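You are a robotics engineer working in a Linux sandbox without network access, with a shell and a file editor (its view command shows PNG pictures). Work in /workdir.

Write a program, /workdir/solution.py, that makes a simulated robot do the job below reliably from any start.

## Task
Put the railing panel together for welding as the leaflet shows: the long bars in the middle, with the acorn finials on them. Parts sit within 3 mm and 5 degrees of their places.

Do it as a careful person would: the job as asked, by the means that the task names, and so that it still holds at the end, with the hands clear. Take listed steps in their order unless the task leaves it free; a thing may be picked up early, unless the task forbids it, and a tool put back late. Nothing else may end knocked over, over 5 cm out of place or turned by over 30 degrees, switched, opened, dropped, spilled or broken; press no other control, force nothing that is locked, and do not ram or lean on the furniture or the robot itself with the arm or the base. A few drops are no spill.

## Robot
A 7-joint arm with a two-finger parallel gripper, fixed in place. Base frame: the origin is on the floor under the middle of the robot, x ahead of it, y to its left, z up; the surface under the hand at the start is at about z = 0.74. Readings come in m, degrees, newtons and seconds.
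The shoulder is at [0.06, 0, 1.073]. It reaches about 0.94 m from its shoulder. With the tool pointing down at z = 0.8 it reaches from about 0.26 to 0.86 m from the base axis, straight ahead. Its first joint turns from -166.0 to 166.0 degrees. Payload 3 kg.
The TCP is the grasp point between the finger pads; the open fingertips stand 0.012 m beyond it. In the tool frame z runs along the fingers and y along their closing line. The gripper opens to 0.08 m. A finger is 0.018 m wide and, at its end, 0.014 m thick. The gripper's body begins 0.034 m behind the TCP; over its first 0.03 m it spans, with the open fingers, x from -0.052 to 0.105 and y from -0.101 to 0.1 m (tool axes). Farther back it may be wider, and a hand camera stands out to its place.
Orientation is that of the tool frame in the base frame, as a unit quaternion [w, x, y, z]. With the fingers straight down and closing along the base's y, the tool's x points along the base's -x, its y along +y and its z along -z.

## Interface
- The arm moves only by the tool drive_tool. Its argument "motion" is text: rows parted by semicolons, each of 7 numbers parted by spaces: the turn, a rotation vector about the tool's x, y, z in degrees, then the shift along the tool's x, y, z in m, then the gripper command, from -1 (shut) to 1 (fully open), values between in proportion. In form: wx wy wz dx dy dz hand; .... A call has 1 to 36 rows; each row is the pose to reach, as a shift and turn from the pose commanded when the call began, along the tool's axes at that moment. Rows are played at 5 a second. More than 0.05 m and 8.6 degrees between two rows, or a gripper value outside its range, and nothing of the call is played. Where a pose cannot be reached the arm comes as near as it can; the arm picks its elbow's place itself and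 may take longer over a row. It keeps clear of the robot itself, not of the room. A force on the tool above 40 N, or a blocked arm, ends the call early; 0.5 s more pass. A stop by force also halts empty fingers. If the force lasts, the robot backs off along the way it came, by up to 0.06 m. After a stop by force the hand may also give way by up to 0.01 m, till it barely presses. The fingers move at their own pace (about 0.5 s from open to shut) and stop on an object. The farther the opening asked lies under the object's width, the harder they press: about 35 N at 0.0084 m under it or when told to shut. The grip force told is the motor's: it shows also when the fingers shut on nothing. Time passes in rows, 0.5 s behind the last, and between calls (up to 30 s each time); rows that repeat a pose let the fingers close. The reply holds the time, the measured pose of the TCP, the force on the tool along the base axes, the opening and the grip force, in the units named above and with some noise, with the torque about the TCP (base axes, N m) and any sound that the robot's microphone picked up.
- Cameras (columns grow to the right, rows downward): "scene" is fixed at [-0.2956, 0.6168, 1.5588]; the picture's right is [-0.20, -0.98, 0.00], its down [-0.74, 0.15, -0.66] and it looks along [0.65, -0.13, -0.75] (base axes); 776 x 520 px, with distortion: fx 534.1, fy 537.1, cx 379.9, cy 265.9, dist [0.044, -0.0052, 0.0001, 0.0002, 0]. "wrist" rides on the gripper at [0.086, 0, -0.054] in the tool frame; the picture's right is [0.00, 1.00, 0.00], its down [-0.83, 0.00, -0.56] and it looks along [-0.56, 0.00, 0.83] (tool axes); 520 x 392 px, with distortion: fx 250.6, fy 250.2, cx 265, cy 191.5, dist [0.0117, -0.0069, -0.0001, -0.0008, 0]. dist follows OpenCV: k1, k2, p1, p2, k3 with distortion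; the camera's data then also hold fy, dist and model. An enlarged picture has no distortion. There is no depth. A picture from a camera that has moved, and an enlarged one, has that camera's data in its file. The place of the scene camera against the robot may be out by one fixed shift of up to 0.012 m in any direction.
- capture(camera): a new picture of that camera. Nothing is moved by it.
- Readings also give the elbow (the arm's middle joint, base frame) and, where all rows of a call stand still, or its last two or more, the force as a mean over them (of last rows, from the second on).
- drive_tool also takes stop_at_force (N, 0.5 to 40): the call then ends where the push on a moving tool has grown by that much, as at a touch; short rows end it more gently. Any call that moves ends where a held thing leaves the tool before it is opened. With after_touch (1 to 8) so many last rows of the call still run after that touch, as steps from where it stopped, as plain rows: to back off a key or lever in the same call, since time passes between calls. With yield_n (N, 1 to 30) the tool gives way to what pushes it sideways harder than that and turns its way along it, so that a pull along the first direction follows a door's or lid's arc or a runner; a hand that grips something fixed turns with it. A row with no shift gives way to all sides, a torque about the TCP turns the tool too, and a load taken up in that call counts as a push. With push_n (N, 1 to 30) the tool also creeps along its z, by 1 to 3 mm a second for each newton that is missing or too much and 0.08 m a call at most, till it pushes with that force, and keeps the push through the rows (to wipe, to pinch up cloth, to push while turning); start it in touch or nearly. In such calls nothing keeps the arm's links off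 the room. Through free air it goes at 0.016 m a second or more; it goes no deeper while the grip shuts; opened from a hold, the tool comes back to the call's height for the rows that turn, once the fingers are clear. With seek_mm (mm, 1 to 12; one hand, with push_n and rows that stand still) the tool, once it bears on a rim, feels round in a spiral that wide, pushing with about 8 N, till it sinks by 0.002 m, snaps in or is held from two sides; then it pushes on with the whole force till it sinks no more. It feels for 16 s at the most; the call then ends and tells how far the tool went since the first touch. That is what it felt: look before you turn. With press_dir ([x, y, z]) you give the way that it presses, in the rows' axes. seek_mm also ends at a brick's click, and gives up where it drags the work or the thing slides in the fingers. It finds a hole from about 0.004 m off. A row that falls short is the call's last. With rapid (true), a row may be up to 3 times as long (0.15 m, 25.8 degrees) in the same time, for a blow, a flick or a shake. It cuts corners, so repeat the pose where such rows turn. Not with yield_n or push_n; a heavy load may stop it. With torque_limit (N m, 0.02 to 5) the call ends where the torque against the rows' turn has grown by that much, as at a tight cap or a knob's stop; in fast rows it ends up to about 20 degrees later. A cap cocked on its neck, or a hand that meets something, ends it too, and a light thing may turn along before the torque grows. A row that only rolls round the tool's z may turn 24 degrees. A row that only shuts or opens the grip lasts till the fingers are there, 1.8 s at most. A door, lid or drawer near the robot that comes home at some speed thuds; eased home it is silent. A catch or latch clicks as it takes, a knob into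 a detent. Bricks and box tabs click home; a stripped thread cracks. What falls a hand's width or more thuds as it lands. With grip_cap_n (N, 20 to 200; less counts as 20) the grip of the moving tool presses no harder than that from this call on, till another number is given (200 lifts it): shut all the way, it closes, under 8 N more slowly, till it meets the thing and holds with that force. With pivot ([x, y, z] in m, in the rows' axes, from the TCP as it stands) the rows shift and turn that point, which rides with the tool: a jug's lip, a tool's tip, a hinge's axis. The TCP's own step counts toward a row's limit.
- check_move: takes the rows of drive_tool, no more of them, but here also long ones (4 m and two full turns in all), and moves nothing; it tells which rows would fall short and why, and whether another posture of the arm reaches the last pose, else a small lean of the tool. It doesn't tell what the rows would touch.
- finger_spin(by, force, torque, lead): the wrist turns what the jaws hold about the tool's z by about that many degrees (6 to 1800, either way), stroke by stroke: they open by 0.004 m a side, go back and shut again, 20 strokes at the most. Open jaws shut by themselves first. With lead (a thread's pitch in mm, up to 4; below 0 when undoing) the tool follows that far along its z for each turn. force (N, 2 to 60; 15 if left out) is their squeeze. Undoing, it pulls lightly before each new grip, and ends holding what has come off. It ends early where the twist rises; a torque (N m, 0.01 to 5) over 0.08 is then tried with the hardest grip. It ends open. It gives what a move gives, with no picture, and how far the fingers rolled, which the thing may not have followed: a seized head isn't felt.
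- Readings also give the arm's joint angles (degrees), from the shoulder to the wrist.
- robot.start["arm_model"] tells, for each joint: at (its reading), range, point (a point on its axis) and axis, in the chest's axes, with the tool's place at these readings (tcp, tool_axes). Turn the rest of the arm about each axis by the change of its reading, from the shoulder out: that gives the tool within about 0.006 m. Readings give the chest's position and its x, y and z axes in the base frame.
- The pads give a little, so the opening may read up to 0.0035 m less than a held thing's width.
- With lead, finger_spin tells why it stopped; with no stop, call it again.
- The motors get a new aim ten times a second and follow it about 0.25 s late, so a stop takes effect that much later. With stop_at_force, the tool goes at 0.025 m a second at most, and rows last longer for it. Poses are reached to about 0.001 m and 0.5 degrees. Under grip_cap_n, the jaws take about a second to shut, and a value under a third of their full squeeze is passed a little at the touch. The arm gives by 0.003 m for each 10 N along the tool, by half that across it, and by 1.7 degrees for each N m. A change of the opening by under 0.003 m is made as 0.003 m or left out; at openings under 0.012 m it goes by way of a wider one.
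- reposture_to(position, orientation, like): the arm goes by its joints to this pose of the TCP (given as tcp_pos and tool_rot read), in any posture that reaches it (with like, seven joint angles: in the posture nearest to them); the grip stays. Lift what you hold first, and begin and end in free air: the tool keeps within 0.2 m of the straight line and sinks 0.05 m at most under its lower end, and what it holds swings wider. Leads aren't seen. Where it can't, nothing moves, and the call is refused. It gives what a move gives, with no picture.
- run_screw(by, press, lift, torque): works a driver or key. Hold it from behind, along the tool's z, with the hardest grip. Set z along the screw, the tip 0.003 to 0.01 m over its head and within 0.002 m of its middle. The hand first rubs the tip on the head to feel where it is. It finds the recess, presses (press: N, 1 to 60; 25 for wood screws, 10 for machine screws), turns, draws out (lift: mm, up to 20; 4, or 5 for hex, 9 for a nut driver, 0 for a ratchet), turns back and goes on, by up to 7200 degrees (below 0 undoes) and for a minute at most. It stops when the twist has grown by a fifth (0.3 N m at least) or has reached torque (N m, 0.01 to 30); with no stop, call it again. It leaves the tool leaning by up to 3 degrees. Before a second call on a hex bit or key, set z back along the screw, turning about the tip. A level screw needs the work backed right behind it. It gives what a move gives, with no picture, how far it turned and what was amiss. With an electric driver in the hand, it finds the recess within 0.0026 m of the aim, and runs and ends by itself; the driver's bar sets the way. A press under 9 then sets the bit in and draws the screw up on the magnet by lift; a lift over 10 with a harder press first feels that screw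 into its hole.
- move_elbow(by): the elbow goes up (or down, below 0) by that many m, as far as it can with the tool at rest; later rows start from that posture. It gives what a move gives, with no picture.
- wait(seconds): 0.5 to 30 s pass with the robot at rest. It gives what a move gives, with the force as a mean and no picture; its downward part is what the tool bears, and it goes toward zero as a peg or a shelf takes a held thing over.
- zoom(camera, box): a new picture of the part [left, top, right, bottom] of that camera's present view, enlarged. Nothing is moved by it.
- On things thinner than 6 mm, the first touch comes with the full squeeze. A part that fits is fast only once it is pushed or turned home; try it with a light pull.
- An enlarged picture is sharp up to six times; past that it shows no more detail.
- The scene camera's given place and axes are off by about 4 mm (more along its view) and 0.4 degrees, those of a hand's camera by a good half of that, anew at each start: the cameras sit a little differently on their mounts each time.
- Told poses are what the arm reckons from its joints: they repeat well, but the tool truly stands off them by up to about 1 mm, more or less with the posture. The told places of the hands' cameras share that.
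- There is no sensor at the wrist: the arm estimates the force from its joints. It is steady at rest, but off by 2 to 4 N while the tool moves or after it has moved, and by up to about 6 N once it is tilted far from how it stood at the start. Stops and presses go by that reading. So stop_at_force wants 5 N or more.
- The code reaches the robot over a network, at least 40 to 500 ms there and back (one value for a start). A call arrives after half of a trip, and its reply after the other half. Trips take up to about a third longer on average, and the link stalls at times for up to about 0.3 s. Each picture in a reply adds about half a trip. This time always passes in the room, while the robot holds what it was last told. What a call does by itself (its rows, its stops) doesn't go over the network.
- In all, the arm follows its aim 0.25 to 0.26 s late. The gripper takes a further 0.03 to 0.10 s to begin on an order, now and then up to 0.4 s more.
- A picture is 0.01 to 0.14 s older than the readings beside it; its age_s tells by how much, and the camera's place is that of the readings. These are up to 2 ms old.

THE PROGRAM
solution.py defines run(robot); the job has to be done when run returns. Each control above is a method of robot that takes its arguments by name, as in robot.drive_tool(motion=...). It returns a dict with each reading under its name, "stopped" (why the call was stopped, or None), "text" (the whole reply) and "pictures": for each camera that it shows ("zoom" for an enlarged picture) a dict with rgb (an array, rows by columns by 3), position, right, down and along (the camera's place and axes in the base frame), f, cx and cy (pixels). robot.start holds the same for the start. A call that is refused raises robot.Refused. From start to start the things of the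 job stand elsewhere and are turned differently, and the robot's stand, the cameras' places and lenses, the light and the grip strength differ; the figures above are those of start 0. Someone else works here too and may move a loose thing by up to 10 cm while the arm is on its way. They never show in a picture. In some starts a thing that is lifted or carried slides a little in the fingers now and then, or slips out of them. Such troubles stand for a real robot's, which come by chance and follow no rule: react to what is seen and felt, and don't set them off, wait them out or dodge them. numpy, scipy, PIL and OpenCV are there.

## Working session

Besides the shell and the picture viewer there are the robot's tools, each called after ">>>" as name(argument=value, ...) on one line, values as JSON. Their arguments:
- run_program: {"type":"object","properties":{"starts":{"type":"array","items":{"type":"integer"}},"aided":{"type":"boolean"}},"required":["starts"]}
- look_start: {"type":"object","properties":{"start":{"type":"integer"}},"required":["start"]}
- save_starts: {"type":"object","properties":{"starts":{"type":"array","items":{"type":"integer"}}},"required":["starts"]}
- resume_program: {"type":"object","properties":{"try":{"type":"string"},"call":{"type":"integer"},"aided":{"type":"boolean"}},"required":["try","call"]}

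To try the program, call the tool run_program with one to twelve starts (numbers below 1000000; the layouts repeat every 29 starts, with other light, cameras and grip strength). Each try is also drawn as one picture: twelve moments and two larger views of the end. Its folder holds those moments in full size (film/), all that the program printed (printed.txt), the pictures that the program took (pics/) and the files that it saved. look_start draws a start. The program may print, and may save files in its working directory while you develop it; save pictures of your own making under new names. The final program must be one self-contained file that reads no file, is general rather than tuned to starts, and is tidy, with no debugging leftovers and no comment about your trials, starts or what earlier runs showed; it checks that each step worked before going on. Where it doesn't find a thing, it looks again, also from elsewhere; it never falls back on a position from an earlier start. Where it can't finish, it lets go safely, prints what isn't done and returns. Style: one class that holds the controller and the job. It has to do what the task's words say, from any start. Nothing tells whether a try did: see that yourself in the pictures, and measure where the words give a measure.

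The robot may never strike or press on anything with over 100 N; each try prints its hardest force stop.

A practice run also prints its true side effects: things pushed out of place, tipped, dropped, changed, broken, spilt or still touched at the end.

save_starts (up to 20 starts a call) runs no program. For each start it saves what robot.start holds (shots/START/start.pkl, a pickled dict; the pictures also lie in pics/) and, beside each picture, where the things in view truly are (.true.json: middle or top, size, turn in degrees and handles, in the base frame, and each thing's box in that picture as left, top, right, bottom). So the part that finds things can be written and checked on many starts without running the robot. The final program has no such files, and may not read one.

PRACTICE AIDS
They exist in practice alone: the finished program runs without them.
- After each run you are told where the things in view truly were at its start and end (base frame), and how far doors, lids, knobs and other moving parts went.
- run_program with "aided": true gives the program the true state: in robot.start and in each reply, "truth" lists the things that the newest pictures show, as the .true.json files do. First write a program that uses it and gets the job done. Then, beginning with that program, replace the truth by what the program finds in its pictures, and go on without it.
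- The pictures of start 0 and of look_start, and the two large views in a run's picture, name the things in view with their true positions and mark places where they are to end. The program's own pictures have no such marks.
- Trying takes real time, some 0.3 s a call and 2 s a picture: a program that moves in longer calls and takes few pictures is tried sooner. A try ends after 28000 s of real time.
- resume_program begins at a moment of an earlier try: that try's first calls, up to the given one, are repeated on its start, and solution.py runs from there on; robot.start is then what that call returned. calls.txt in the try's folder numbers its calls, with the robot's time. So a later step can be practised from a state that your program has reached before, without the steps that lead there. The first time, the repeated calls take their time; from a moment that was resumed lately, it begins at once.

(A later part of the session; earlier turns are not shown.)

```bash
cd /workdir && cat src/geo.py src/shapes.py src/body.py
```

```text
import contextlib
import itertools
from types import SimpleNamespace as Record

import cv2
import numpy as np
from scipy import ndimage
from scipy.optimize import least_squares
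from scipy.spatial.transform import Rotation

UP = np.array([0.0, 0.0, 1.0])
SHOULDER = np.array([0.06, 0.0, 1.073])
UPPER_ARM, FOREARM, WRIST_OFFSET, WRIST_TO_TCP = 0.3266, 0.3928, 0.088, 0.207
LONGEST_STRETCH = 0.718


def unit(v):
    return v / np.maximum(np.linalg.norm(v, axis=-1, keepdims=True), 1e-12)


def turn(vector):
    """Rotation matrix of a rotation vector in radians."""
    return cv2.Rodrigues(np.asarray(vector, float))[0]


def turn_vector(matrix):
    return Rotation.from_matrix(matrix).as_rotvec()


def level(heading):
    """Level unit vector at a heading in degrees."""
    return np.array([np.cos(np.radians(heading)), np.sin(np.radians(heading)), 0.0])


def heading_of(v):
    return float(np.degrees(np.arctan2(v[1], v[0])))


def angle_between(a, b):
    return float(np.degrees(np.arccos(np.clip(a @ b, -1, 1))))


def turn_between(a, b):
    """Degrees of turn between two sets of axes."""
    return float(np.degrees(np.arccos(np.clip((np.sum(a * b) - 1) / 2, -1, 1))))


def wrap(angle, period=360.0):
    return (angle + period / 2) % period - period / 2


def pointing(heading, pitch=0.0, roll=0.0):
    """Tool axes with the camera side toward `heading`; a positive pitch swings the fingertips that way."""
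    x = level(heading)
    straight = np.column_stack([x, np.cross(-UP, x), -UP])
    return straight @ turn([np.radians(roll), 0, 0]) @ turn([0, np.radians(pitch), 0])


def bearing(p):
    return heading_of(p - SHOULDER)


def attitude(axes):
    """Heading, pitch and roll of tool axes, as `pointing` takes them."""
    heading, roll = heading_of(axes[:, 1]) + 90, -np.degrees(np.arcsin(axes[2, 1]))
    x, _, z = pointing(heading, 0, roll).T
    return np.array([heading, np.degrees(np.arctan2(axes[:, 2] @ x, axes[:, 2] @ z)), roll])


def posture(p, axes):
    """How the arm stands, with its elbow up, at a tool pose."""
    z = axes[:, 2]
    back = p - WRIST_TO_TCP * z
    forearm = level(bearing(back)) - 0.3 * UP
    for _ in range(4):
        offset = unit(forearm - (forearm @ z) * z)
        wrist = back - WRIST_OFFSET * offset
        stretch = np.linalg.norm(wrist - SHOULDER)
        out = (wrist - SHOULDER) / stretch
        over = unit(UP - out[2] * out)
        span = min(stretch, UPPER_ARM + FOREARM)
        along = (UPPER_ARM ** 2 - FOREARM ** 2 + span ** 2) / (2 * span)
        elbow = SHOULDER + along * out + np.sqrt(max(UPPER_ARM ** 2 - along ** 2, 0.0)) * over
        link = unit(wrist - elbow)
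        forearm = 0.978 * link - 0.21 * unit(UP - link[2] * link)
    left = unit(np.cross(forearm, z) * np.sign(forearm @ offset))
    return Record(elbow=elbow, wrist=wrist, stretch=stretch, forearm=forearm, offset=offset, left=left,
                  twist=angle_between(left, level(bearing(wrist) + 90)), bend=angle_between(forearm, z),
                  spin=wrap(np.degrees(np.arctan2(offset @ axes[:, 1], -offset @ axes[:, 0])) + 45))


def radius_of(p):
    """Level distance from the axis about which the arm swings."""
    return float(np.hypot(*(p - SHOULDER)[:2]))


def polar(heading, radius, z):
    return np.append((SHOULDER + radius * level(heading))[:2], z)


def within_reach(p, axes, stretch=0.7):
    """A place, drawn toward the robot as far as the arm needs to hold the tool there."""
    while posture(p, axes).stretch > stretch and radius_of(p) > 0.3:
        p = p - 0.005 * level(bearing(p))
    return p
def box(low, high, rounding=0.0, bore=0.0):
    """A box. Its edges along x may be rounded, and it may be drilled for the bars."""
    low, high = np.array(low, float), np.array(high, float)
    return Record(round=False, centre=(low + high) / 2, half=(high - low) / 2, rounding=rounding, bore=bore)


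def circle_edges(centre, radius, below, above, sharp, count=48):
    """Edges round a level circle between two faces, each given by its (outward, upward) normal."""
    out = np.array([level(a) for a in (np.arange(count) + 0.5) * 360 / count])
    faces = [n[0] * out + n[1] * UP for n in (below, above)]
    return np.column_stack([centre + radius * out, np.cross(UP, out), *faces, np.full(count, sharp)])


def line_edges(a, b, one, other, sharp, step=0.004):
    """Edges along a straight line between two faces."""
    a, b = np.array(a, float), np.array(b, float)
    count = max(1, round(np.linalg.norm(b - a) / step))
    points = a + np.outer((np.arange(count) + 0.5) / count, b - a)
    return np.column_stack([points, np.tile([*unit(b - a), *one, *other, sharp], (count, 1))])


def turned_shape(profile, tone, bore=0.0, socket=0.0, step=0.002):
    """A body of revolution about z from its outer (radius, height) profile in mm, centred on its middle."""
    profile = np.array(profile, float) / 1000
    profile[:, 1] -= profile[-1, 1] / 2
    run = unit(np.diff(profile, axis=0))
    normals = [(0, -1), *np.column_stack([run[:, 1], -run[:, 0]]), (0, 1)]
    edges = []
    for (r, z), below, above in zip(profile, normals, normals[1:]):
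        edges.append(circle_edges(z * UP, r, below, above, np.dot(below, above) < 0.85))
    for (r0, z0), (r1, z1), n in zip(profile, profile[1:], normals[1:]):
        for a in np.arange(0, 360, 7.5):
            faces = [n[0] * level(a + side) + n[1] * UP for side in (-3.75, 3.75)]
            edges.append(line_edges(r0 * level(a) + z0 * UP, r1 * level(a) + z1 * UP, *faces, False, step))
    half = profile[-1, 1]
    if bore or socket:
        edges.append(circle_edges(-half * UP, bore or socket, (0, -1), (-1, 0), True))
    if bore:
        edges.append(circle_edges(half * UP, bore, (0, 1), (-1, 0), True))
    solid = Record(round=True, radii=profile[:, 0], heights=profile[:, 1], bore=bore)
    size, edges = np.array([profile[:, 0].max(), profile[:, 0].max(), half]), np.vstack(edges)
    return Record(solids=[solid], edges=edges, skin=edges[::2, :3], tone=tone, half=size, reach=np.linalg.norm(size[1:]))


def box_edges(solid):
    edges, rounding = [], solid.rounding
    for axis in range(3):
        along, one, other = np.roll(np.eye(3), -axis, axis=0)
        for a, b in itertools.product((one, -one), (other, -other)):
            middle, span = solid.centre + (a + b) * solid.half, along * solid.half
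            if axis or not rounding:
                edges.append(line_edges(middle - span, middle + span, a, b, True))
                continue
            fan = [a * np.cos(t) + b * np.sin(t) for t in np.linspace(0, np.pi / 2, 7)]
            for n0, n1 in zip(fan, fan[1:]):
                point = middle + rounding * (unit(n0 + n1) - a - b)
                edges.append(line_edges(point - span, point + span, n0, n1, False))
    return edges


def block_shape(boxes, tone):
    """A body of boxes, the first of which may be a drilled tube."""
    tube, edges = boxes[0], [edge for solid in boxes for edge in box_edges(solid)]
    for x in HOLES if tube.bore else ():
        for side in (-1, 1):
            edges.append(circle_edges(tube.centre + [x, 0, side * tube.half[2]], tube.bore, (0, side), (0, side), True))
    skin = [solid.centre + solid.half * np.array(list(itertools.product(*(np.linspace(-1, 1, int(h / 0.004) + 2) for h in solid.half))))
            for solid in boxes]
    size = np.max([np.abs(solid.centre) + solid.half for solid in boxes], axis=0)
    return Record(solids=boxes, edges=np.vstack(edges), skin=np.vstack(skin), tone=tone, half=size, reach=np.linalg.norm(size))


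def bar_shape(length):
    return turned_shape([(6.3, 0), (8, 2), (8, length - 2), (6.3, length)], "steel", bore=0.006, step=0.004)


PITCH = 0.066
HOLES = PITCH * np.array([-1.5, -0.5, 0.5, 1.5])
RACK_HOLES = 0.05 * np.array([-1.5, -0.5, 0.5, 1.5])
SOCKET = [(12, 0), (12, 16.5), (7, 21)]
BALL = [(14 * np.sin(a), 33 - 14 * np.cos(a)) for a in np.radians(np.linspace(32, 177, 16))]
ACORN = [(11, 22.5), (13, 25), (13.5, 28.5), (12.9, 33), (11.2, 38), (8.7, 42), (5.2, 46), (1.9, 49)]
SHAPES = {
    "long bar": bar_shape(180),
    "short bar": bar_shape(152),
    "sleeve": turned_shape([(11.7, 0), (12.5, 0.8), (12.5, 24.2), (11.7, 25)], "steel", bore=0.0086),
    "ring": turned_shape([(24, 0), (24, 20)], "black", bore=0.0215),
    "ball finial": turned_shape(SOCKET + BALL, "black", socket=0.0086),
    "acorn finial": turned_shape(SOCKET + ACORN, "brass", socket=0.0086),
    "rail": block_shape([box([-0.125, -0.015, -0.0075], [0.125, 0.015, 0.0075], 0.002, 0.0085)], "steel"),
    "base": block_shape([box([-0.14, -0.02, 0.006], [0.14, 0.02, 0.036], 0.003, 0.008), box([-0.14, -0.06, 0], [-0.1, 0.06, 0.006]),
                         box([0.1, -0.06, 0], [0.14, 0.06, 0.006])], "steel"),
    "rack": block_shape([box([-0.1, -0.023, 0], [0.1, 0.023, 0.03])], "wood"),
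    "tray": block_shape([box([-0.11, -0.035, 0], [0.11, 0.035, 0.004]), box([-0.11, -0.027, 0.004], [0.11, -0.017, 0.014]),
                         box([-0.11, 0.017, 0.004], [0.11, 0.027, 0.014])], "wood"),
    "unknown": turned_shape([(20, 0), (20, 60)], "any"),
    "leaflet": block_shape([box([-0.21, 0, 0], [0.21, 0.003, 0.297])], "paper"),
}


def thing(kind, p, axes=np.eye(3), shape=None):
    return Record(kind=kind, shape=shape or SHAPES[kind], p=np.array(p, float), axes=np.array(axes, float))


def moved(body, p, axes=None):
    return thing(body.kind, p, body.axes if axes is None else axes, body.shape)


def distance(body, points, hollow=False):
    """Signed distance of points from a body; never more than the true one."""
    local = (points - body.p) @ body.axes
    gaps = []
    for solid in body.shape.solids:
        if solid.round:
            r, z = np.hypot(local[..., 0], local[..., 1]), local[..., 2]
            side, end = r - np.interp(z, solid.heights, solid.radii), np.abs(z) - solid.heights[-1]
            if hollow and solid.bore:
                side = np.maximum(side, solid.bore - r)
            over = np.stack([side, end], axis=-1)
        else:
            over = np.abs(local - solid.centre) - solid.half
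            corner = over[..., 1:] + solid.rounding
            side = np.linalg.norm(np.maximum(corner, 0), axis=-1) + np.minimum(corner.max(axis=-1), 0) - solid.rounding
            if hollow and solid.bore:
                side = np.maximum(side, solid.bore - np.hypot(np.abs(local[..., :1] - HOLES).min(axis=-1), local[..., 1]))
            over = np.stack([side, over[..., 0]], axis=-1)
        gaps.append(np.linalg.norm(np.maximum(over, 0), axis=-1) + np.minimum(over.max(axis=-1), 0))
    return np.min(gaps, axis=0)


def loose_shape(boxes):
    size = np.max([np.abs(solid.centre) + solid.half for solid in boxes], axis=0)
    return Record(solids=boxes, half=size, reach=np.linalg.norm(size))


def tops(bodies):
    """Points on the bodies' upper sides: the highest in each 2 mm square."""
    points = np.vstack([np.zeros((0, 3))] + [body.p + body.shape.skin @ body.axes.T for body in bodies])
    points = points[np.argsort(-points[:, 2])]
    return points[np.unique(np.round(points[:, :2] / 0.002) @ [1, 10000], return_index=True)[1]]


def spans(*rows):
    """Boxes as (box, low or high, axis) in m, from rows of x, y and z ranges in mm."""
    return np.array(rows, float).reshape(-1, 3, 2).transpose(0, 2, 1) / 1000


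FINGER = spans((-9, 9, 0, 14, -9, 12), (-9.5, 9.5, 6, 23, -20, -7), (-10.5, 10.5, 12, 29, -36, -17))
PALM = spans((-20, 20, -101, 101, -52, -34), (-24, 24, -102, 102, -75, -52), (-32, 32, -104, 104, -125, -75),
             (-52, -28, -17, 17, -86, -44.5), (68, 105, -15, 15, -80, -47), (80, 98, -15, 15, -47, -38),
             (30, 75, -6, 6, -110, -72), (-46, 46, -90, 46, -160, -105))
WRIST = spans((-50, 135, -50, 56, -82, 52))
LOWER_ARM = spans((-55, 55, 30, 130, -170, 52), (-58, 58, -58, 100, -400, -170))
CORNERS = np.array(list(itertools.product((0, 1), repeat=3)))


def finger_boxes(narrowest, widest, margin=0.0):
    """The room, in tool axes, that the fingers take between two openings, with a margin on all but their inner faces."""
    right = FINGER + [[-margin, narrowest / 2, -margin], [margin, widest / 2 + margin, min(margin, 0.004)]]
    left = right.copy()
    left[:, :, 1] = -right[:, ::-1, 1]
    return np.vstack([left, right])


def grown(boxes, margin):
    return boxes + [[-margin], [margin]]


def arm_frames(p, axes, margin):
    """The wrist and the forearm as (origin, axes, boxes)."""
    arm = posture(p, axes)
    return [(arm.wrist, np.column_stack([arm.offset, arm.left, axes[:, 2]]), grown(WRIST, margin)),
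            (arm.wrist, np.column_stack([np.cross(arm.left, arm.forearm), arm.left, arm.forearm]), grown(LOWER_ARM, margin))]


def headroom(frames, points):
    """How far boxes, given as (origin, axes, boxes), can sink till they meet one of the points; below 0 if they must rise."""
    room = np.inf
    for origin, axes, boxes in frames:
        corners = origin + boxes[:, CORNERS, range(3)].reshape(-1, 3) @ axes.T
        under = points[((points > corners.min(axis=0)) & (points < corners.max(axis=0)))[:, :2].all(axis=1)]
        rise = np.where(np.abs(axes[2]) < 1e-9, 1e-9, axes[2])
        faces, local = np.sort(boxes / rise, axis=1)[..., None], (axes / rise).T @ (under - origin).T
        enter, leave = (faces[:, 0] - local).max(axis=1), (faces[:, 1] - local).min(axis=1)
        room = min(room, enter[enter <= leave].min(initial=np.inf))
    return room


def lowest(p, axes, boxes):
    return p[2] + (boxes[:, CORNERS, range(3)] @ axes[2]).min()
```

```bash
cd /workdir && cat src/vision.py
```

```text
def project(view, points):
    """Pixels and depths of points."""
    local = (points - view.eye) @ view.axes
    depth = np.maximum(local[..., 2], 1e-3)
    return view.centre + view.f * local[..., :2] / depth[..., None], depth


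def pixel_motion(view, points, motion):
    """How far the pixels of points move when the points make a small motion."""
    return (project(view, points + 1e-4 * motion)[0] - project(view, points)[0]) / 1e-4


def in_frame(view, pixels, border=2):
    height, width = view.rgb.shape[:2]
    return (pixels >= border).all(axis=-1) & (pixels[..., 0] < width - 1 - border) & (pixels[..., 1] < height - 1 - border)


def hidden(points, eye, body, margin):
    """Which points are hidden from the eye by a body."""
    rays = unit(eye - points)
    nearest = ((body.p - points) * rays).sum(axis=1)
    close = np.linalg.norm(points + rays * nearest[:, None] - body.p, axis=1) < body.shape.reach + margin + 0.001
    result = np.zeros(len(points), bool)
    if close.any():
        steps = nearest[close, None] + np.arange(-body.shape.reach, body.shape.reach, 0.002)
        ahead = (steps > 0.0005) & (steps < np.linalg.norm(eye - points[close], axis=1)[:, None])
        gaps = distance(body, points[close, None] + steps[..., None] * rays[close, None], hollow=True)
        result[close] = ((gaps < margin) & ahead).any(axis=1)
    return result


def outline(body, view, others=()):
    """Points on the visible edges of a body, and the picture's unit normals across them."""
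    edges = body.shape.edges
    sight = (view.eye - body.p) @ body.axes - edges[:, :3]
    one, other = (edges[:, 6:9] * sight).sum(axis=1) > 0, (edges[:, 9:12] * sight).sum(axis=1) > 0
    keep = (one != other) | ((edges[:, 12] > 0) & one)
    keep &= in_frame(view, project(view, body.p + edges[:, :3] @ body.axes.T)[0], -40)
    edges, sight = edges[keep], sight[keep]
    tangents = np.where(edges[:, 12:] > 0, edges[:, 3:6], unit(np.cross(edges[:, 6:9] + edges[:, 9:12], sight)))
    points, tangents = body.p + edges[:, :3] @ body.axes.T, tangents @ body.axes.T
    seen = ~hidden(points, view.eye, body, -0.0003)
    for cover in others:
        seen[seen] = ~hidden(points[seen], view.eye, cover, 0.0003)
    along = unit(pixel_motion(view, points[seen], tangents[seen]))
    return points[seen], np.column_stack([along[:, 1], -along[:, 0]])


def silhouette(view, bodies):
    """Mask of the pixels that bodies cover."""
    total = np.zeros(view.rgb.shape[:2], np.uint8)
    rim = np.array([level(a) for a in range(0, 360, 15)])
    signs = np.array(list(itertools.product((-1, 1), repeat=3)))

    def hull_mask(body, pieces):
        mask = np.zeros_like(total)
        for piece in pieces:
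            pixels, depth = project(view, body.p + piece @ body.axes.T)
            if depth.max() > 0.01:
                hull = cv2.convexHull(np.clip(pixels * 16, -1e6, 1e6).astype(np.int32))
                cv2.fillConvexPoly(mask, hull, 1, shift=4)
        return mask

    for body in bodies:
        for solid in body.shape.solids:
            if not solid.round:
                total |= hull_mask(body, [solid.centre + signs * solid.half])
                continue
            rings = [r * rim + z * UP for r, z in zip(solid.radii, solid.heights)]
            mask = hull_mask(body, [np.vstack(pair) for pair in zip(rings, rings[1:])])
            if solid.bore > 0.02:
                ends = [hull_mask(body, [solid.bore * rim + z * UP]) for z in solid.heights[[0, -1]]]
                mask &= 1 - (ends[0] & ends[1])
            total |= mask
    return total > 0


def sample(image, pixels):
    """Bilinear look-up at a two-dimensional array of pixels."""
    return cv2.remap(image, pixels.astype(np.float32), None, cv2.INTER_LINEAR, borderMode=cv2.BORDER_CONSTANT)


def smoothed(view, sigma):
    """The picture on a scale on which edges in light and shade weigh alike."""
    return cv2.GaussianBlur(np.sqrt(view.rgb.astype(np.float32) + 8), (0, 0), sigma)


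def edge_field(view, sigma):
    """Per pixel, the doubled direction of its edge, of length near 1 on any clear edge."""
    if sigma not in view.fields:
        image = smoothed(view, sigma)
        gx, gy = (cv2.Sobel(image, cv2.CV_32F, *d, scale=sigma / 8) for d in ((1, 0), (0, 1)))
        xx, yy, xy = (gx * gx).sum(axis=2), (gy * gy).sum(axis=2), (gx * gy).sum(axis=2)
        view.fields[sigma] = np.dstack([xx - yy, 2 * xy]) / (xx + yy + 0.2 ** 2)[..., None]
    return view.fields[sigma]


def slide(body, views, others, directions, radius):
    """Moves a body along two directions to where its edges match best; returns it with the match (0 to 1)."""
    sights = [(view, *outline(body, view, others)) for view in views]
    sights = [(view, points, normals) for view, points, normals in sights if len(points) >= 12]
    if not sights:
        return body, 0.0
    scales = [view.f / np.median(project(view, points)[1]) for view, points, _ in sights]
    step = max(radius / 12, 0.0005, 1 / max(scales))
    count = int(np.ceil(radius / step))
    grid = step * np.array([g for g in itertools.product(range(-count, count + 1), repeat=2) if np.hypot(*g) <= count + 0.5])
    match, seen = 0.0, 0.0
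    for (view, points, normals), scale in zip(sights, scales):
        pick = np.linspace(0, len(points) - 1, min(len(points), 150)).astype(int)
        points, (nx, ny) = points[pick], normals[pick].T
        moves = np.stack([pixel_motion(view, points, d) for d in directions])
        where = project(view, points)[0] + np.tensordot(grid, moves, 1)
        field = sample(edge_field(view, float(np.clip(2.0 ** np.round(np.log2(step * scale)), 1, 8))), where)
        usable = sample(view.usable, where)
        match = match + ((field[..., 0] * (nx * nx - ny * ny) + field[..., 1] * 2 * nx * ny) * usable).sum(axis=1)
        seen = seen + usable.sum(axis=1)
    match = match / np.maximum(seen, 60)
    best = match.argmax()
    return moved(body, body.p + grid[best] @ np.array(directions)), float(match[best])


def find_edges(view, points, normals, window):
    """For each outline point, the offset in pixels to the picture's nearest clear edge, its weight, and if it is in view.

    An edge is put where the light itself changes fastest, since blur moves it on any other scale."""
    if "light" not in view.fields:
        view.fields["even"] = smoothed(view, 0.9)
        view.fields["light"] = cv2.GaussianBlur((view.rgb.astype(np.float32) / 255) ** 2.2, (0, 0), 0.9)
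    steps = np.arange(-np.ceil(window) - 2.5, np.ceil(window) + 2.6, 0.5)
    line = project(view, points)[0][:, None] + steps[:, None] * normals[:, None]
    along = np.column_stack([-normals[:, 1], normals[:, 0]])[:, None]
    profiles = [np.mean([sample(view.fields[name], line + k * along) for k in (-1.5, 0, 1.5)], axis=0) for name in ("even", "light")]
    strength, change = (np.linalg.norm(colours[:, 2:] - colours[:, :-2], axis=2) for colours in profiles)
    left, middle, right, strength, steps = change[:, :-2], change[:, 1:-1], change[:, 2:], strength[:, 1:-1], steps[2:-2]
    clear = strength ** 2 / (strength ** 2 + 0.2 ** 2)
    merit = ((middle >= left) & (middle > right)) * clear * strength ** 0.25 * np.exp(-(steps / window) ** 2)
    row, best = np.arange(len(points)), merit.argmax(axis=1)
    a, b, c = left[row, best], middle[row, best], right[row, best]
    offsets = steps[best] + 0.25 * np.clip((c - a) / np.maximum(2 * b - a - c, 1e-9), -1, 1)
    usable = (sample(view.usable, line[:, [0, -1]]) > 0.99).all(axis=1)
    return offsets, clear[row, best] * (merit[row, best] > 0) * usable, usable


def edge_rows(body, view, others, window, motions):
    """Matches a body's outline to a picture: how each match answers to the motions, its offset and its weight.

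    Offsets are in units of an edge's usual error. A motion is a shift, a turn and the point that it turns about."""
    points, normals = outline(body, view, others)
    if len(points) < 12:
        return Record(slopes=np.zeros((0, len(motions))), offsets=np.zeros(0), weights=np.zeros(0), spans=np.zeros(0), due=0)
    scale = view.f / np.median(project(view, points)[1])
    tolerance = max(0.7, 0.0002 * scale)
    span = max(window * scale, 1.8 * tolerance)
    offsets, weights, usable = find_edges(view, points, normals, span)
    slopes = [(pixel_motion(view, points, v + np.cross(w, points - about)) * normals).sum(axis=1) for v, w, about in motions]
    return Record(slopes=np.column_stack(slopes) / tolerance, offsets=offsets / tolerance, weights=weights,
                  spans=np.full(len(points), span / tolerance), due=max(usable.sum(), 0.3 * len(points)))


def robust_step(rows, amounts):
    """The step that best meets the matches, where each amount is expected within 1 of zero; and the share that it meets."""
    slopes, offsets, weights, spans = (np.concatenate([getattr(r, name) for r in rows]) for name in ("slopes", "offsets", "weights", "spans"))
    step = np.zeros(len(amounts))
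    for narrowing in np.geomspace(1, 1 / 3, 6):
        trust = 0.2 * weights / (1 + ((offsets - slopes @ step) / np.maximum(spans * narrowing, 1)) ** 2) ** 2
        step = np.linalg.solve((slopes.T * trust) @ slopes + np.eye(len(step)), (slopes.T * trust) @ offsets - amounts)
    met = weights * (np.abs(offsets - slopes @ step) < 1.5)
    return step, float(met.sum() / max(sum(r.due for r in rows), 20))


def freedoms(shifts, turns):
    """Shift and turn vectors of (direction, spread) pairs; turns spread in degrees."""
    linear = [np.multiply(d, spread) for d, spread in shifts] + [np.zeros(3)] * len(turns)
    angular = [np.zeros(3)] * len(shifts) + [np.multiply(d, np.radians(spread)) for d, spread in turns]
    return np.array(linear), np.array(angular)


def fit(body, views, others, shifts, turns=(), window=0.002):
    """Fits a body to the edges in pictures by the given shifts and turns; returns it with the share of it that fits."""
    linear, angular = freedoms(shifts, turns)
    start, amounts, share = body, np.zeros(len(linear)), 0.0
    for narrowing in (1, 0.6, 0.35, 0.2) if views else ():
        motions = [(v, w, body.p) for v, w in zip(linear, angular)]
        step, share = robust_step([edge_rows(body, view, others, window * narrowing, motions) for view in views], amounts)
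        amounts += step
        body = moved(start, start.p + amounts @ linear, turn(amounts @ angular) @ start.axes)
    return body, share


def mount_view(view, mount):
    """Sets a view's camera from its told place and the error of its mounting: a shift and a turn in camera axes."""
    eye, axes = view.told
    view.eye, view.axes = eye + axes @ mount[:3], axes @ turn(mount[3:])


def wrist_view(picture, mount, p, axes, opening, held=()):
    """An enlarged wrist picture with its camera, the hand in it, and the pixels that the hand and its load leave usable."""
    told = (np.array(picture["position"]), np.column_stack([picture[name] for name in ("right", "down", "along")]))
    view = Record(rgb=picture["rgb"], told=told, f=picture["f"], centre=np.array([picture["cx"], picture["cy"]]), fields={})
    mount_view(view, mount)
    view.hand = thing("hand", p, axes, loose_shape([box(*span) for span in [*finger_boxes(opening, opening), PALM[0]]]))
    view.frame = np.pad(np.ones(np.subtract(view.rgb.shape[:2], 4), np.float32), 2)
    spread = 2 * int(1 + view.f / 125) + 1
    view.usable = view.frame * (1 - cv2.dilate(silhouette(view, [view.hand, *held]).astype(np.uint8), np.ones((spread, spread))))
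    return view


def calibrate(base, views):
    """Finds the camera's mounting error and the base's pose together from views in different attitudes."""
    linear, angular = freedoms([(level(0), 0.01), (level(90), 0.01), (UP, 0.0005)], [(UP, 3)])
    spread = np.array([0.002, 0.002, 0.003, 0.005, 0.005, 0.005])
    start, amounts = base, np.zeros(10 + 3 * len(views))
    for window in (0.005, 0.004, 0.003, 0.002, 0.001, 0.0006, 0.0004):
        rows = []
        for k, view in enumerate(views):
            mount_view(view, amounts[4:10] * spread)
            sway = np.kron(np.eye(len(views))[:, k:k + 1], 0.0004 * np.eye(3))
            view.eye = view.eye + amounts[10:] @ sway
            motions = [(v, w, base.p) for v, w in zip(linear, angular)]
            motions += [(-view.axes @ m[:3], -view.axes @ m[3:], view.eye) for m in np.diag(spread)]
            motions += [(-v, np.zeros(3), base.p) for v in sway]
            rows.append(edge_rows(base, view, (), window, motions))
        step, share = robust_step(rows, amounts)
        amounts += step
        base = moved(start, start.p + amounts[:4] @ linear, turn(amounts[:4] @ angular) @ start.axes)
    return amounts[4:10] * spread, base, share


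def with_edges(body, edges):
    return thing(body.kind, body.p, body.axes, Record(**{**vars(body.shape), "edges": edges}))


def tip_of(bar):
    """A standing bar with only the edges of its upper end."""
    return with_edges(bar, bar.shape.edges[bar.shape.edges[:, 2] > bar.shape.half[2] - 0.02])


def by_its_ends(part, views, others):
    """A part as it is given; but a rail, whose holes all look alike, one hole farther on if the pictures show an end of it there."""
    if part.kind != "rail":
        return part
    ends = np.repeat(part.shape.edges[np.abs(part.shape.edges[:, 0]) > part.shape.half[0] - 1e-6], 4, axis=0)
    guesses = [part, *(moved(part, part.p + shift * part.axes[:, 0]) for shift in (-PITCH, PITCH))]
    matches = [slide(with_edges(guess, ends), views, others, part.axes.T[:2], 0.003)[1] for guess in guesses]
    return guesses[np.argmax([max(matches[0], 0.35), *matches[1:]])]
```

```bash
cd /workdir && cat src/detect.py
```

```text
CELL, CELLS = 0.003, 800
CORNER = SHOULDER[:2] - CELL * CELLS / 2
FLAT = [level(0), level(90)]
LEAFLET_LEAN = np.radians(27)
SEED_HEIGHT = 0.015
ON_EDGE = turn([np.pi / 2, 0, 0])


def blueness(view):
    if "blue" not in view.fields:
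        rgb = cv2.GaussianBlur(view.rgb.astype(np.float32), (0, 0), 0.8) + 4
        view.fields["blue"] = np.log(rgb[..., 2] / rgb[..., 0])
    return view.fields["blue"]


def covered(view, table):
    """From 0 where the picture is as blue as the bare table around to 1 where it shows something else."""
    if "covered" not in view.fields:
        blue = blueness(view) - table.white
        coarse = blue[::4, ::4]
        weight = np.clip((coarse - 0.2) / 0.15, 0, 1) ** 2
        usual = (cv2.GaussianBlur(coarse * weight, (0, 0), 8) + 0.025) / (cv2.GaussianBlur(weight, (0, 0), 8) + 0.05)
        view.fields["covered"] = np.clip((0.78 - blue / cv2.resize(usual, blue.shape[::-1])) / 0.22, 0, 1)
    return view.fields["covered"]


def outlined(view, table):
    """Like `covered`, but without the glare, which fades into the bare table with no edge between."""
    blue = cv2.GaussianBlur(blueness(view), (0, 0), 1.5) - table.white
    even = (np.linalg.norm(edge_field(view, 2.0), axis=2) < 0.6) & (np.hypot(*np.gradient(blue)) < 0.03) & (blue > 0.06)
    labels = ndimage.label(cv2.morphologyEx(even.astype(np.uint8), cv2.MORPH_OPEN, np.ones((5, 5))))[0]
    bare = np.bincount(labels.ravel(), (0.75 - covered(view, table)).ravel()) > 100
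    bare[0] = False
    return covered(view, table) * (1 - cv2.dilate(bare[labels].astype(np.uint8), np.ones((5, 5))))


def warm(view, table):
    """1 where the picture shows wood or brass."""
    return (blueness(view) < table.white - 0.15).astype(np.float32)


def from_above(view, image, z):
    """A picture as it falls on the level plane at a height, on the plan's grid."""
    lens = np.array([[view.f, 0, view.centre[0]], [0, view.f, view.centre[1]], [0, 0, 1]])
    plane = view.axes.T @ np.column_stack([CELL * level(0), CELL * level(90), np.append(CORNER, z) - view.eye])
    flat = cv2.warpPerspective(image.astype(np.float32), lens @ plane, (CELLS, CELLS), flags=cv2.WARP_INVERSE_MAP | cv2.INTER_LINEAR)
    steps = np.arange(CELLS, dtype=np.float32)
    return flat * (plane[2, 0] * steps + plane[2, 1] * steps[:, None] + plane[2, 2] > 0.05)


def cell_place(index, z):
    """The place of a cell of the plan, given by its flat index."""
    return np.append(CORNER + CELL * np.array(divmod(index, CELLS))[::-1], z)


def find_table(views, z):
    """The light's colour on the white fingers, and for each cell of the plan how far inside the table's edge it lies."""
    fingers = [blueness(view)[(view.usable == 0) & (view.rgb.min(axis=2) > 100) & (view.rgb.max(axis=2) < 250)] for view in views]
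    table = Record(z=z, white=float(np.median(np.concatenate(fingers))))
    votes = sum(from_above(view, (0.5 - covered(view, table)) * view.usable, z) for view in views)
    labels = ndimage.label(cv2.morphologyEx((votes > 0.2).astype(np.uint8), cv2.MORPH_OPEN, np.ones((13, 13))))[0]
    sizes = np.bincount(labels.ravel())
    sizes[0] = 0
    hull = cv2.convexHull(cv2.findNonZero((sizes[labels] > 0.25 * sizes.max()).astype(np.uint8)))
    table.inset = CELL * cv2.distanceTransform(cv2.fillConvexPoly(np.zeros((CELLS, CELLS), np.uint8), hull, 1), cv2.DIST_L2, 5)
    return table


def find_leaflet(views, table):
    """Finds the leaning leaflet by its lower edge, and strikes the ground that it stands on from the table."""
    front = thing("front", UP * table.z, shape=loose_shape([box([-0.21, -0.03, 0], [0.21, 0.03, 0.1])]))
    field = plan(views, table, (), [covered(view, table) for view in views], table.z + 0.002)
    bare = cv2.morphologyEx((field < 0).astype(np.uint8), cv2.MORPH_OPEN, np.ones((5, 5)))
    field[CELL * cv2.distanceTransform(1 - bare, cv2.DIST_L2, 5) > 0.065] = 0
    front, match = match_footprint(field, front)
    if match < 0.45:
        return []
    axes = front.axes if front.axes[:, 1] @ (front.p - SHOULDER) > 0 else front.axes @ turn(UP * np.pi)
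    leaflet = thing("leaflet", front.p - 0.03 * axes[:, 1], axes @ turn([-LEAFLET_LEAN, 0, 0]))
    leaflet = slide(leaflet, views, (), FLAT, 0.03)[0]
    for window in (0.012, 0.004):
        leaflet = fit(leaflet, views, (), [(d, 0.02) for d in FLAT], [(UP, 5)], window)[0]
    rows, columns = CELL * np.indices((CELLS, CELLS))
    offsets = np.dstack([columns, rows]) + CORNER - leaflet.p[:2]
    along, behind = offsets @ leaflet.axes[:2, 0], offsets @ unit(leaflet.axes[:2, 2])
    table.inset = np.minimum(table.inset, np.maximum(np.maximum(np.abs(along) - 0.21, -behind), 0)).astype(np.float32)
    for view in views:
        view.fields.pop("table")
    return [leaflet]


def table_inset(table, points):
    """How far inside the table's edge points lie."""
    cells = np.clip(np.round((points[..., :2] - CORNER) / CELL).astype(int), 0, CELLS - 1)
    return table.inset[cells[..., 1], cells[..., 0]]


def telling(view, table, known):
    """The pixels that would show the bare table if there were nothing on it but the known things."""
    if "table" not in view.fields:
        rows, columns = np.indices(view.usable.shape)
        rays = np.dstack([columns - view.centre[0], rows - view.centre[1], np.full(rows.shape, view.f)]) @ view.axes.T
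        ground = view.eye + rays * ((table.z - view.eye[2]) / np.minimum(rays[..., 2:], -1e-3))
        view.fields["table"] = view.usable * (table_inset(table, ground) > 0.008)
    spread = 2 * int(1 + 0.002 * view.f / (view.eye[2] - table.z)) + 1
    return view.fields["table"] * (1 - cv2.dilate(silhouette(view, known).astype(np.uint8), np.ones((spread, spread))))


def plan(views, table, known, images, z):
    """What the pictures' images agree on at a height: up to 0.5 where they are all set, -0.5 where clear, 0 where unseen."""
    total, count = 0.0, 0.0
    for view, image in zip(views, images):
        weight = telling(view, table, known) * (3 - 2 * image)
        total, count = total + from_above(view, (image - 0.5) * weight, z), count + from_above(view, weight, z)
    return total / np.maximum(count, 1) * (table.inset > 0)


def match_footprint(field, body):
    """Where a body's footprint, turned any way about the vertical, best matches a plan; and how well (up to 1)."""
    count = int((body.shape.reach + 0.025) / CELL)
    rows, columns = CELL * np.mgrid[-count:count + 1, -count:count + 1]
    gap = np.min([distance(body, np.dstack([body.p[0] + columns, body.p[1] + rows, np.full(rows.shape, body.p[2] + z)]))
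                  for z in (0.003, 0.02)], axis=0)
    inside, around = gap < 0, (gap > 0.006) & (gap < 0.02)
    kernel = (inside / inside.sum() - around / around.sum()).astype(np.float32)
    left, top, width, height = cv2.boundingRect((field != 0).astype(np.uint8))
    best = (0.0, 0, 0)
    for heading in np.arange(0, 180, 3.0) if width else ():
        turned = cv2.warpAffine(kernel, cv2.getRotationMatrix2D((count, count), -heading, 1), kernel.shape)
        _, score, _, (column, row) = cv2.minMaxLoc(cv2.filter2D(field[top:top + height, left:left + width], -1, turned, borderType=cv2.BORDER_CONSTANT))
        best = max(best, (score, (top + row) * CELLS + left + column, heading))
    return moved(body, cell_place(best[1], body.p[2]), turn(UP * np.radians(best[2])) @ body.axes), best[0]


def best_views(views, p, count=3):
    """The views that show a place most nearly from above."""
    showing = [view for view in views if sample(view.usable, project(view, p)[0][None, None])[0, 0] > 0.5]
    return sorted(showing, key=lambda view: unit(p - view.eye)[2])[:count]


def settle(body, views, others, window):
    """Fits a body that rests on a level face; it keeps its height unless the pictures are clearly against that."""
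    turns = [] if stands(body) else [(UP, 10)]
    fitted, share = fit(body, views, others, [(d, 0.01) for d in FLAT] + [(UP, 0.0007)], turns, window)
    if abs(fitted.p[2] - body.p[2]) < 0.002:
        fitted.p[2] = body.p[2]
    return fitted, share


def best_of(pairs, count=1):
    """The best of (body, merit) pairs."""
    return sorted(pairs, key=lambda pair: -pair[1])[:count]


def refind(body, views, others, radius):
    """Measures a resting thing again within a radius of where it was; returns it with the share of it that fits."""
    return best_of(settle(guess, views, others, 0.003) for guess in (body, slide(body, views, others, FLAT, radius)[0]))[0]


def fit_freely(body, views, others):
    """Fits a body that may lean any way."""
    for window in (0.006, 0.003):
        body, share = fit(body, views, others, [(d, 0.005) for d in np.eye(3)], [(d, 15) for d in np.eye(3)], window)
    return body, share


def lying(kind, z):
    """A round part as it lies on its side on a face at a height."""
    solid = SHAPES[kind].solids[0]
    heights = [(np.max(solid.radii * np.cos(t) - solid.heights * np.sin(t)), t) for t in np.radians(np.arange(-6, 6.1, 0.5))]
    height, tilt = min(heights)
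    return thing(kind, UP * (z + height), turn([0, np.pi / 2 - tilt, 0]))


def standing(kind, z):
    return thing(kind, UP * (z + SHAPES[kind].half[2]))


def stands(body):
    """Whether a body is round and upright, and so the same from all sides."""
    return body.shape.solids[0].round and abs(body.axes[2, 2]) > 0.99


def steady_rests(kind, z):
    """The ways in which a part stays put on a face at a height, the handiest first."""
    rests = [standing(kind, z)] * ("bar" not in kind) + ([] if kind == "rail" else [lying(kind, z)])
    return rests[::-1] if kind == "ring" else rests


def rolled(rail, angle):
    """A rail that lies flat, rolled about its length by an angle in degrees and again resting on the same face."""
    axes, skin = rail.axes @ turn([np.radians(angle), 0, 0]), rail.shape.skin
    return moved(rail, rail.p + UP * ((skin @ rail.axes[2]).min() - (skin @ axes[2]).min()), axes)


def long_axis(body):
    return body.axes[:, body.shape.half.argmax()]


def spot_block(body, views, table, known):
    """Where a long thing that rests on the table as `body` does seems to be; with the matches of its footprint and its edges."""
    wooden = body.shape.tone == "wood"
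    images = [warm(view, table) if wooden else covered(view, table) * (1 - warm(view, table)) for view in views]
    body, match = match_footprint(plan(views, table, known, images, table.z + 0.01), body)
    near = best_views(views, body.p)
    body, share = settle(slide(body, near, known, FLAT, 0.012)[0], near, known, 0.006)
    return body, match, share


def find_block(kind, views, table, known):
    """A list of the base, the rack or the tray; empty if it is not to be seen."""
    body, match, share = spot_block(thing(kind, UP * table.z), views, table, known)
    return [body] if match > 0.5 and share > 0.4 and match + share > 1.15 else []


def find_propped(body, views, others, lifts):
    """A long part with its ends raised from those of `body` by two of the lifts; with its share."""
    along, length = long_axis(body), 2 * body.shape.half.max()
    poses = [((a + b) / 2, np.cross(along, UP) * np.arcsin((a - b) / length)) for a, b in itertools.product(lifts, repeat=2) if abs(a - b) < 0.085]
    guesses = [slide(moved(body, body.p + lift * UP, turn(UP * np.radians(swing)) @ turn(tilt) @ body.axes), views, others, FLAT, 0.024)
               for lift, tilt in poses for swing in (-3, 0, 3)]
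    return best_of(fit_freely(guess, views, others) for guess, _ in best_of(guesses, 5))[0]


def filled(body, views, table, others):
    """The shares of a body's picture that are not bare table, and that are warm in colour."""
    masks = [silhouette(view, [body]) * view.usable * ~silhouette(view, others) for view in views]
    area = max(sum(mask.sum() for mask in masks), 1)
    return [float(sum((mask * image(view, table)).sum() for view, mask in zip(views, masks)) / area) for image in (covered, warm)]


def rack_bars(rack, kind):
    """Bars of a kind as they would stand in each hole of a rack."""
    return [thing(kind, rack.p + x * rack.axes[:, 0] + (0.004 + SHAPES[kind].half[2]) * UP) for x in RACK_HOLES]


def bars_in(rack, views, table, known):
    """The bars that stand in a rack."""
    found = []
    for guesses in zip(rack_bars(rack, "long bar"), rack_bars(rack, "short bar")):
        tips = [slide(tip_of(bar), views, known, FLAT, 0.006) for bar in guesses]
        tip, match = max(tips, key=lambda pair: pair[1])
        bar = thing(tip.kind, tip.p)
        if match > 0.4 and slide(bar, views, known, FLAT, 0.002)[1] > 0.4 and filled(bar, views, table, known)[0] > 0.6:
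            found.append(bar)
    return found


def neighbours(p, bodies, radius):
    return [body for body in bodies if np.linalg.norm(body.p - p) < radius + body.shape.reach]


def still_there(body, views, table, known):
    """Whether pictures show a thing where it was."""
    near, others = best_views(views, body.p), [other for other in neighbours(body.p, known, 0.15) if other is not body]
    seen, share = refind(body, near, others, 0.004)
    shift = np.linalg.norm(by_its_ends(seen, near, others).p - body.p)
    swing = np.radians(turn_between(seen.axes, body.axes)) * body.shape.reach
    return share > 0.5 and max(shift, swing) < 0.003 and filled(seen, near, table, others)[0] > 0.5


def clashes(body, others, depth=0.0025):
    """Whether a body would reach into one of the others."""
    skin = body.p + body.shape.skin[::4] @ body.axes.T
    return any(distance(other, skin, hollow=True).min() < -depth for other in neighbours(body.p, others, body.shape.reach))


def overlap(body, views, table, clear):
    """From 0 to 1, how well a body matches what covers the table in and around its picture, among the `clear` pixels."""
    both, either = 120, 200
    for view, pixels in zip(views, clear):
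        mask, spread = silhouette(view, [body]), 2 * int(0.006 * view.f / project(view, body.p)[1]) + 1
        patch = covered(view, table) * pixels * cv2.dilate(mask.astype(np.uint8), np.ones((spread, spread)))
        both, either = both + patch[mask].sum(), either + pixels[mask].sum() + patch[~mask].sum()
    return float(both / either)


def identify(seed, views, table, known, kinds):
    """The part, standing, lying or leaning, that best explains the pictures near a place just over a face; and its merit."""
    others, ground = neighbours(seed, known, 0.15), seed - SEED_HEIGHT * UP
    clear = [telling(view, table, known) for view in views]

    def tried(body, heading):
        body, match = slide(moved(body, body.p + ground, turn(UP * np.radians(heading)) @ body.axes), views, others, FLAT, 0.014)
        return body, 0.0 if clashes(body, others, 0.005) else match * overlap(body, views, table, clear)

    def rated(body, share):
        if (filled(body, views, table, others)[1] > 0.4) != (body.shape.tone == "brass") or clashes(body, others):
            return body, 0.0
        return body, (share + slide(body, views, others, FLAT, 0.0005)[1] + overlap(body, views, table, clear)) / 3

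    guesses = best_of([tried(standing(kind, 0), 0) for kind in kinds], 3)
    results = [rated(*settle(body, views, others, 0.003)) for body, _ in guesses]
    if best_of(results)[0][1] < 0.72:
        for kind in (kind for kind in kinds if "bar" not in kind):
            guesses += best_of([tried(lying(kind, 0), heading) for heading in range(0, 360 if "finial" in kind else 180, 15)], 2)
        results += [rated(*settle(body, views, others, 0.003)) for body, _ in best_of(guesses[len(results):], 4)]
    if best_of(results)[0][1] < 0.62 and best_of(guesses)[0][1] > 0.15:
        for body, _ in best_of(guesses, 3):
            body, share = fit_freely(body, views, others)
            results.append(rated(body, share - 0.2))
    return best_of(results)[0]


def ledges(bodies):
    """Places just over the upper faces of blocks, where a fallen part could lie."""
    places = []
    for body in bodies:
        for solid in body.shape.solids if body.kind in ("base", "rack", "tray", "rail") else ():
            counts = np.maximum(np.round(solid.half[:2] / 0.008), 1)
            for x, y in itertools.product(*((2 * np.arange(count) + 1) / count - 1 for count in counts)):
                places.append(body.p + body.axes @ (solid.centre + solid.half * [x, y, 1]) + SEED_HEIGHT * UP)
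    return places


def taken(p, bodies):
    return any(distance(body, p) < 0.008 for body in bodies)


def places_near(p, radius, places):
    return [q for q in places if np.linalg.norm((q - p)[:2]) < radius]


def strange_places(views, table, known, image=covered, height=SEED_HEIGHT):
    """Places where something unknown stands on the table up to a height: the middles of flat rings, then the clearest first."""
    field = 2 * np.maximum(plan(views, table, known, [image(view, table) for view in views], table.z + height), 0)
    rows, columns = CELL * np.mgrid[-10:11, -10:11]
    wall, sector = np.exp(-((np.hypot(rows, columns) - 0.0228) / 0.002) ** 2), np.floor(np.arctan2(rows, columns) / np.pi * 4) % 8
    arcs = np.sort([cv2.filter2D(field, -1, wall * (sector == k) * 8 / wall.sum()) for k in range(8)], axis=0)
    lumps, places = cv2.GaussianBlur(field, (0, 0), 0.007 / CELL), []
    for score, least in ((arcs[2:5].mean(axis=0) - 2 * lumps, 0.15), (lumps, 0.2)):
        peaks = np.flatnonzero((score > least) & (score == cv2.dilate(score, np.ones((9, 9)))))
        places += [cell_place(index, table.z + SEED_HEIGHT) for index in peaks[np.argsort(-score.ravel()[peaks])]]
    return [p for p in places if radius_of(p) < 0.93 and not taken(p, known)]
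```

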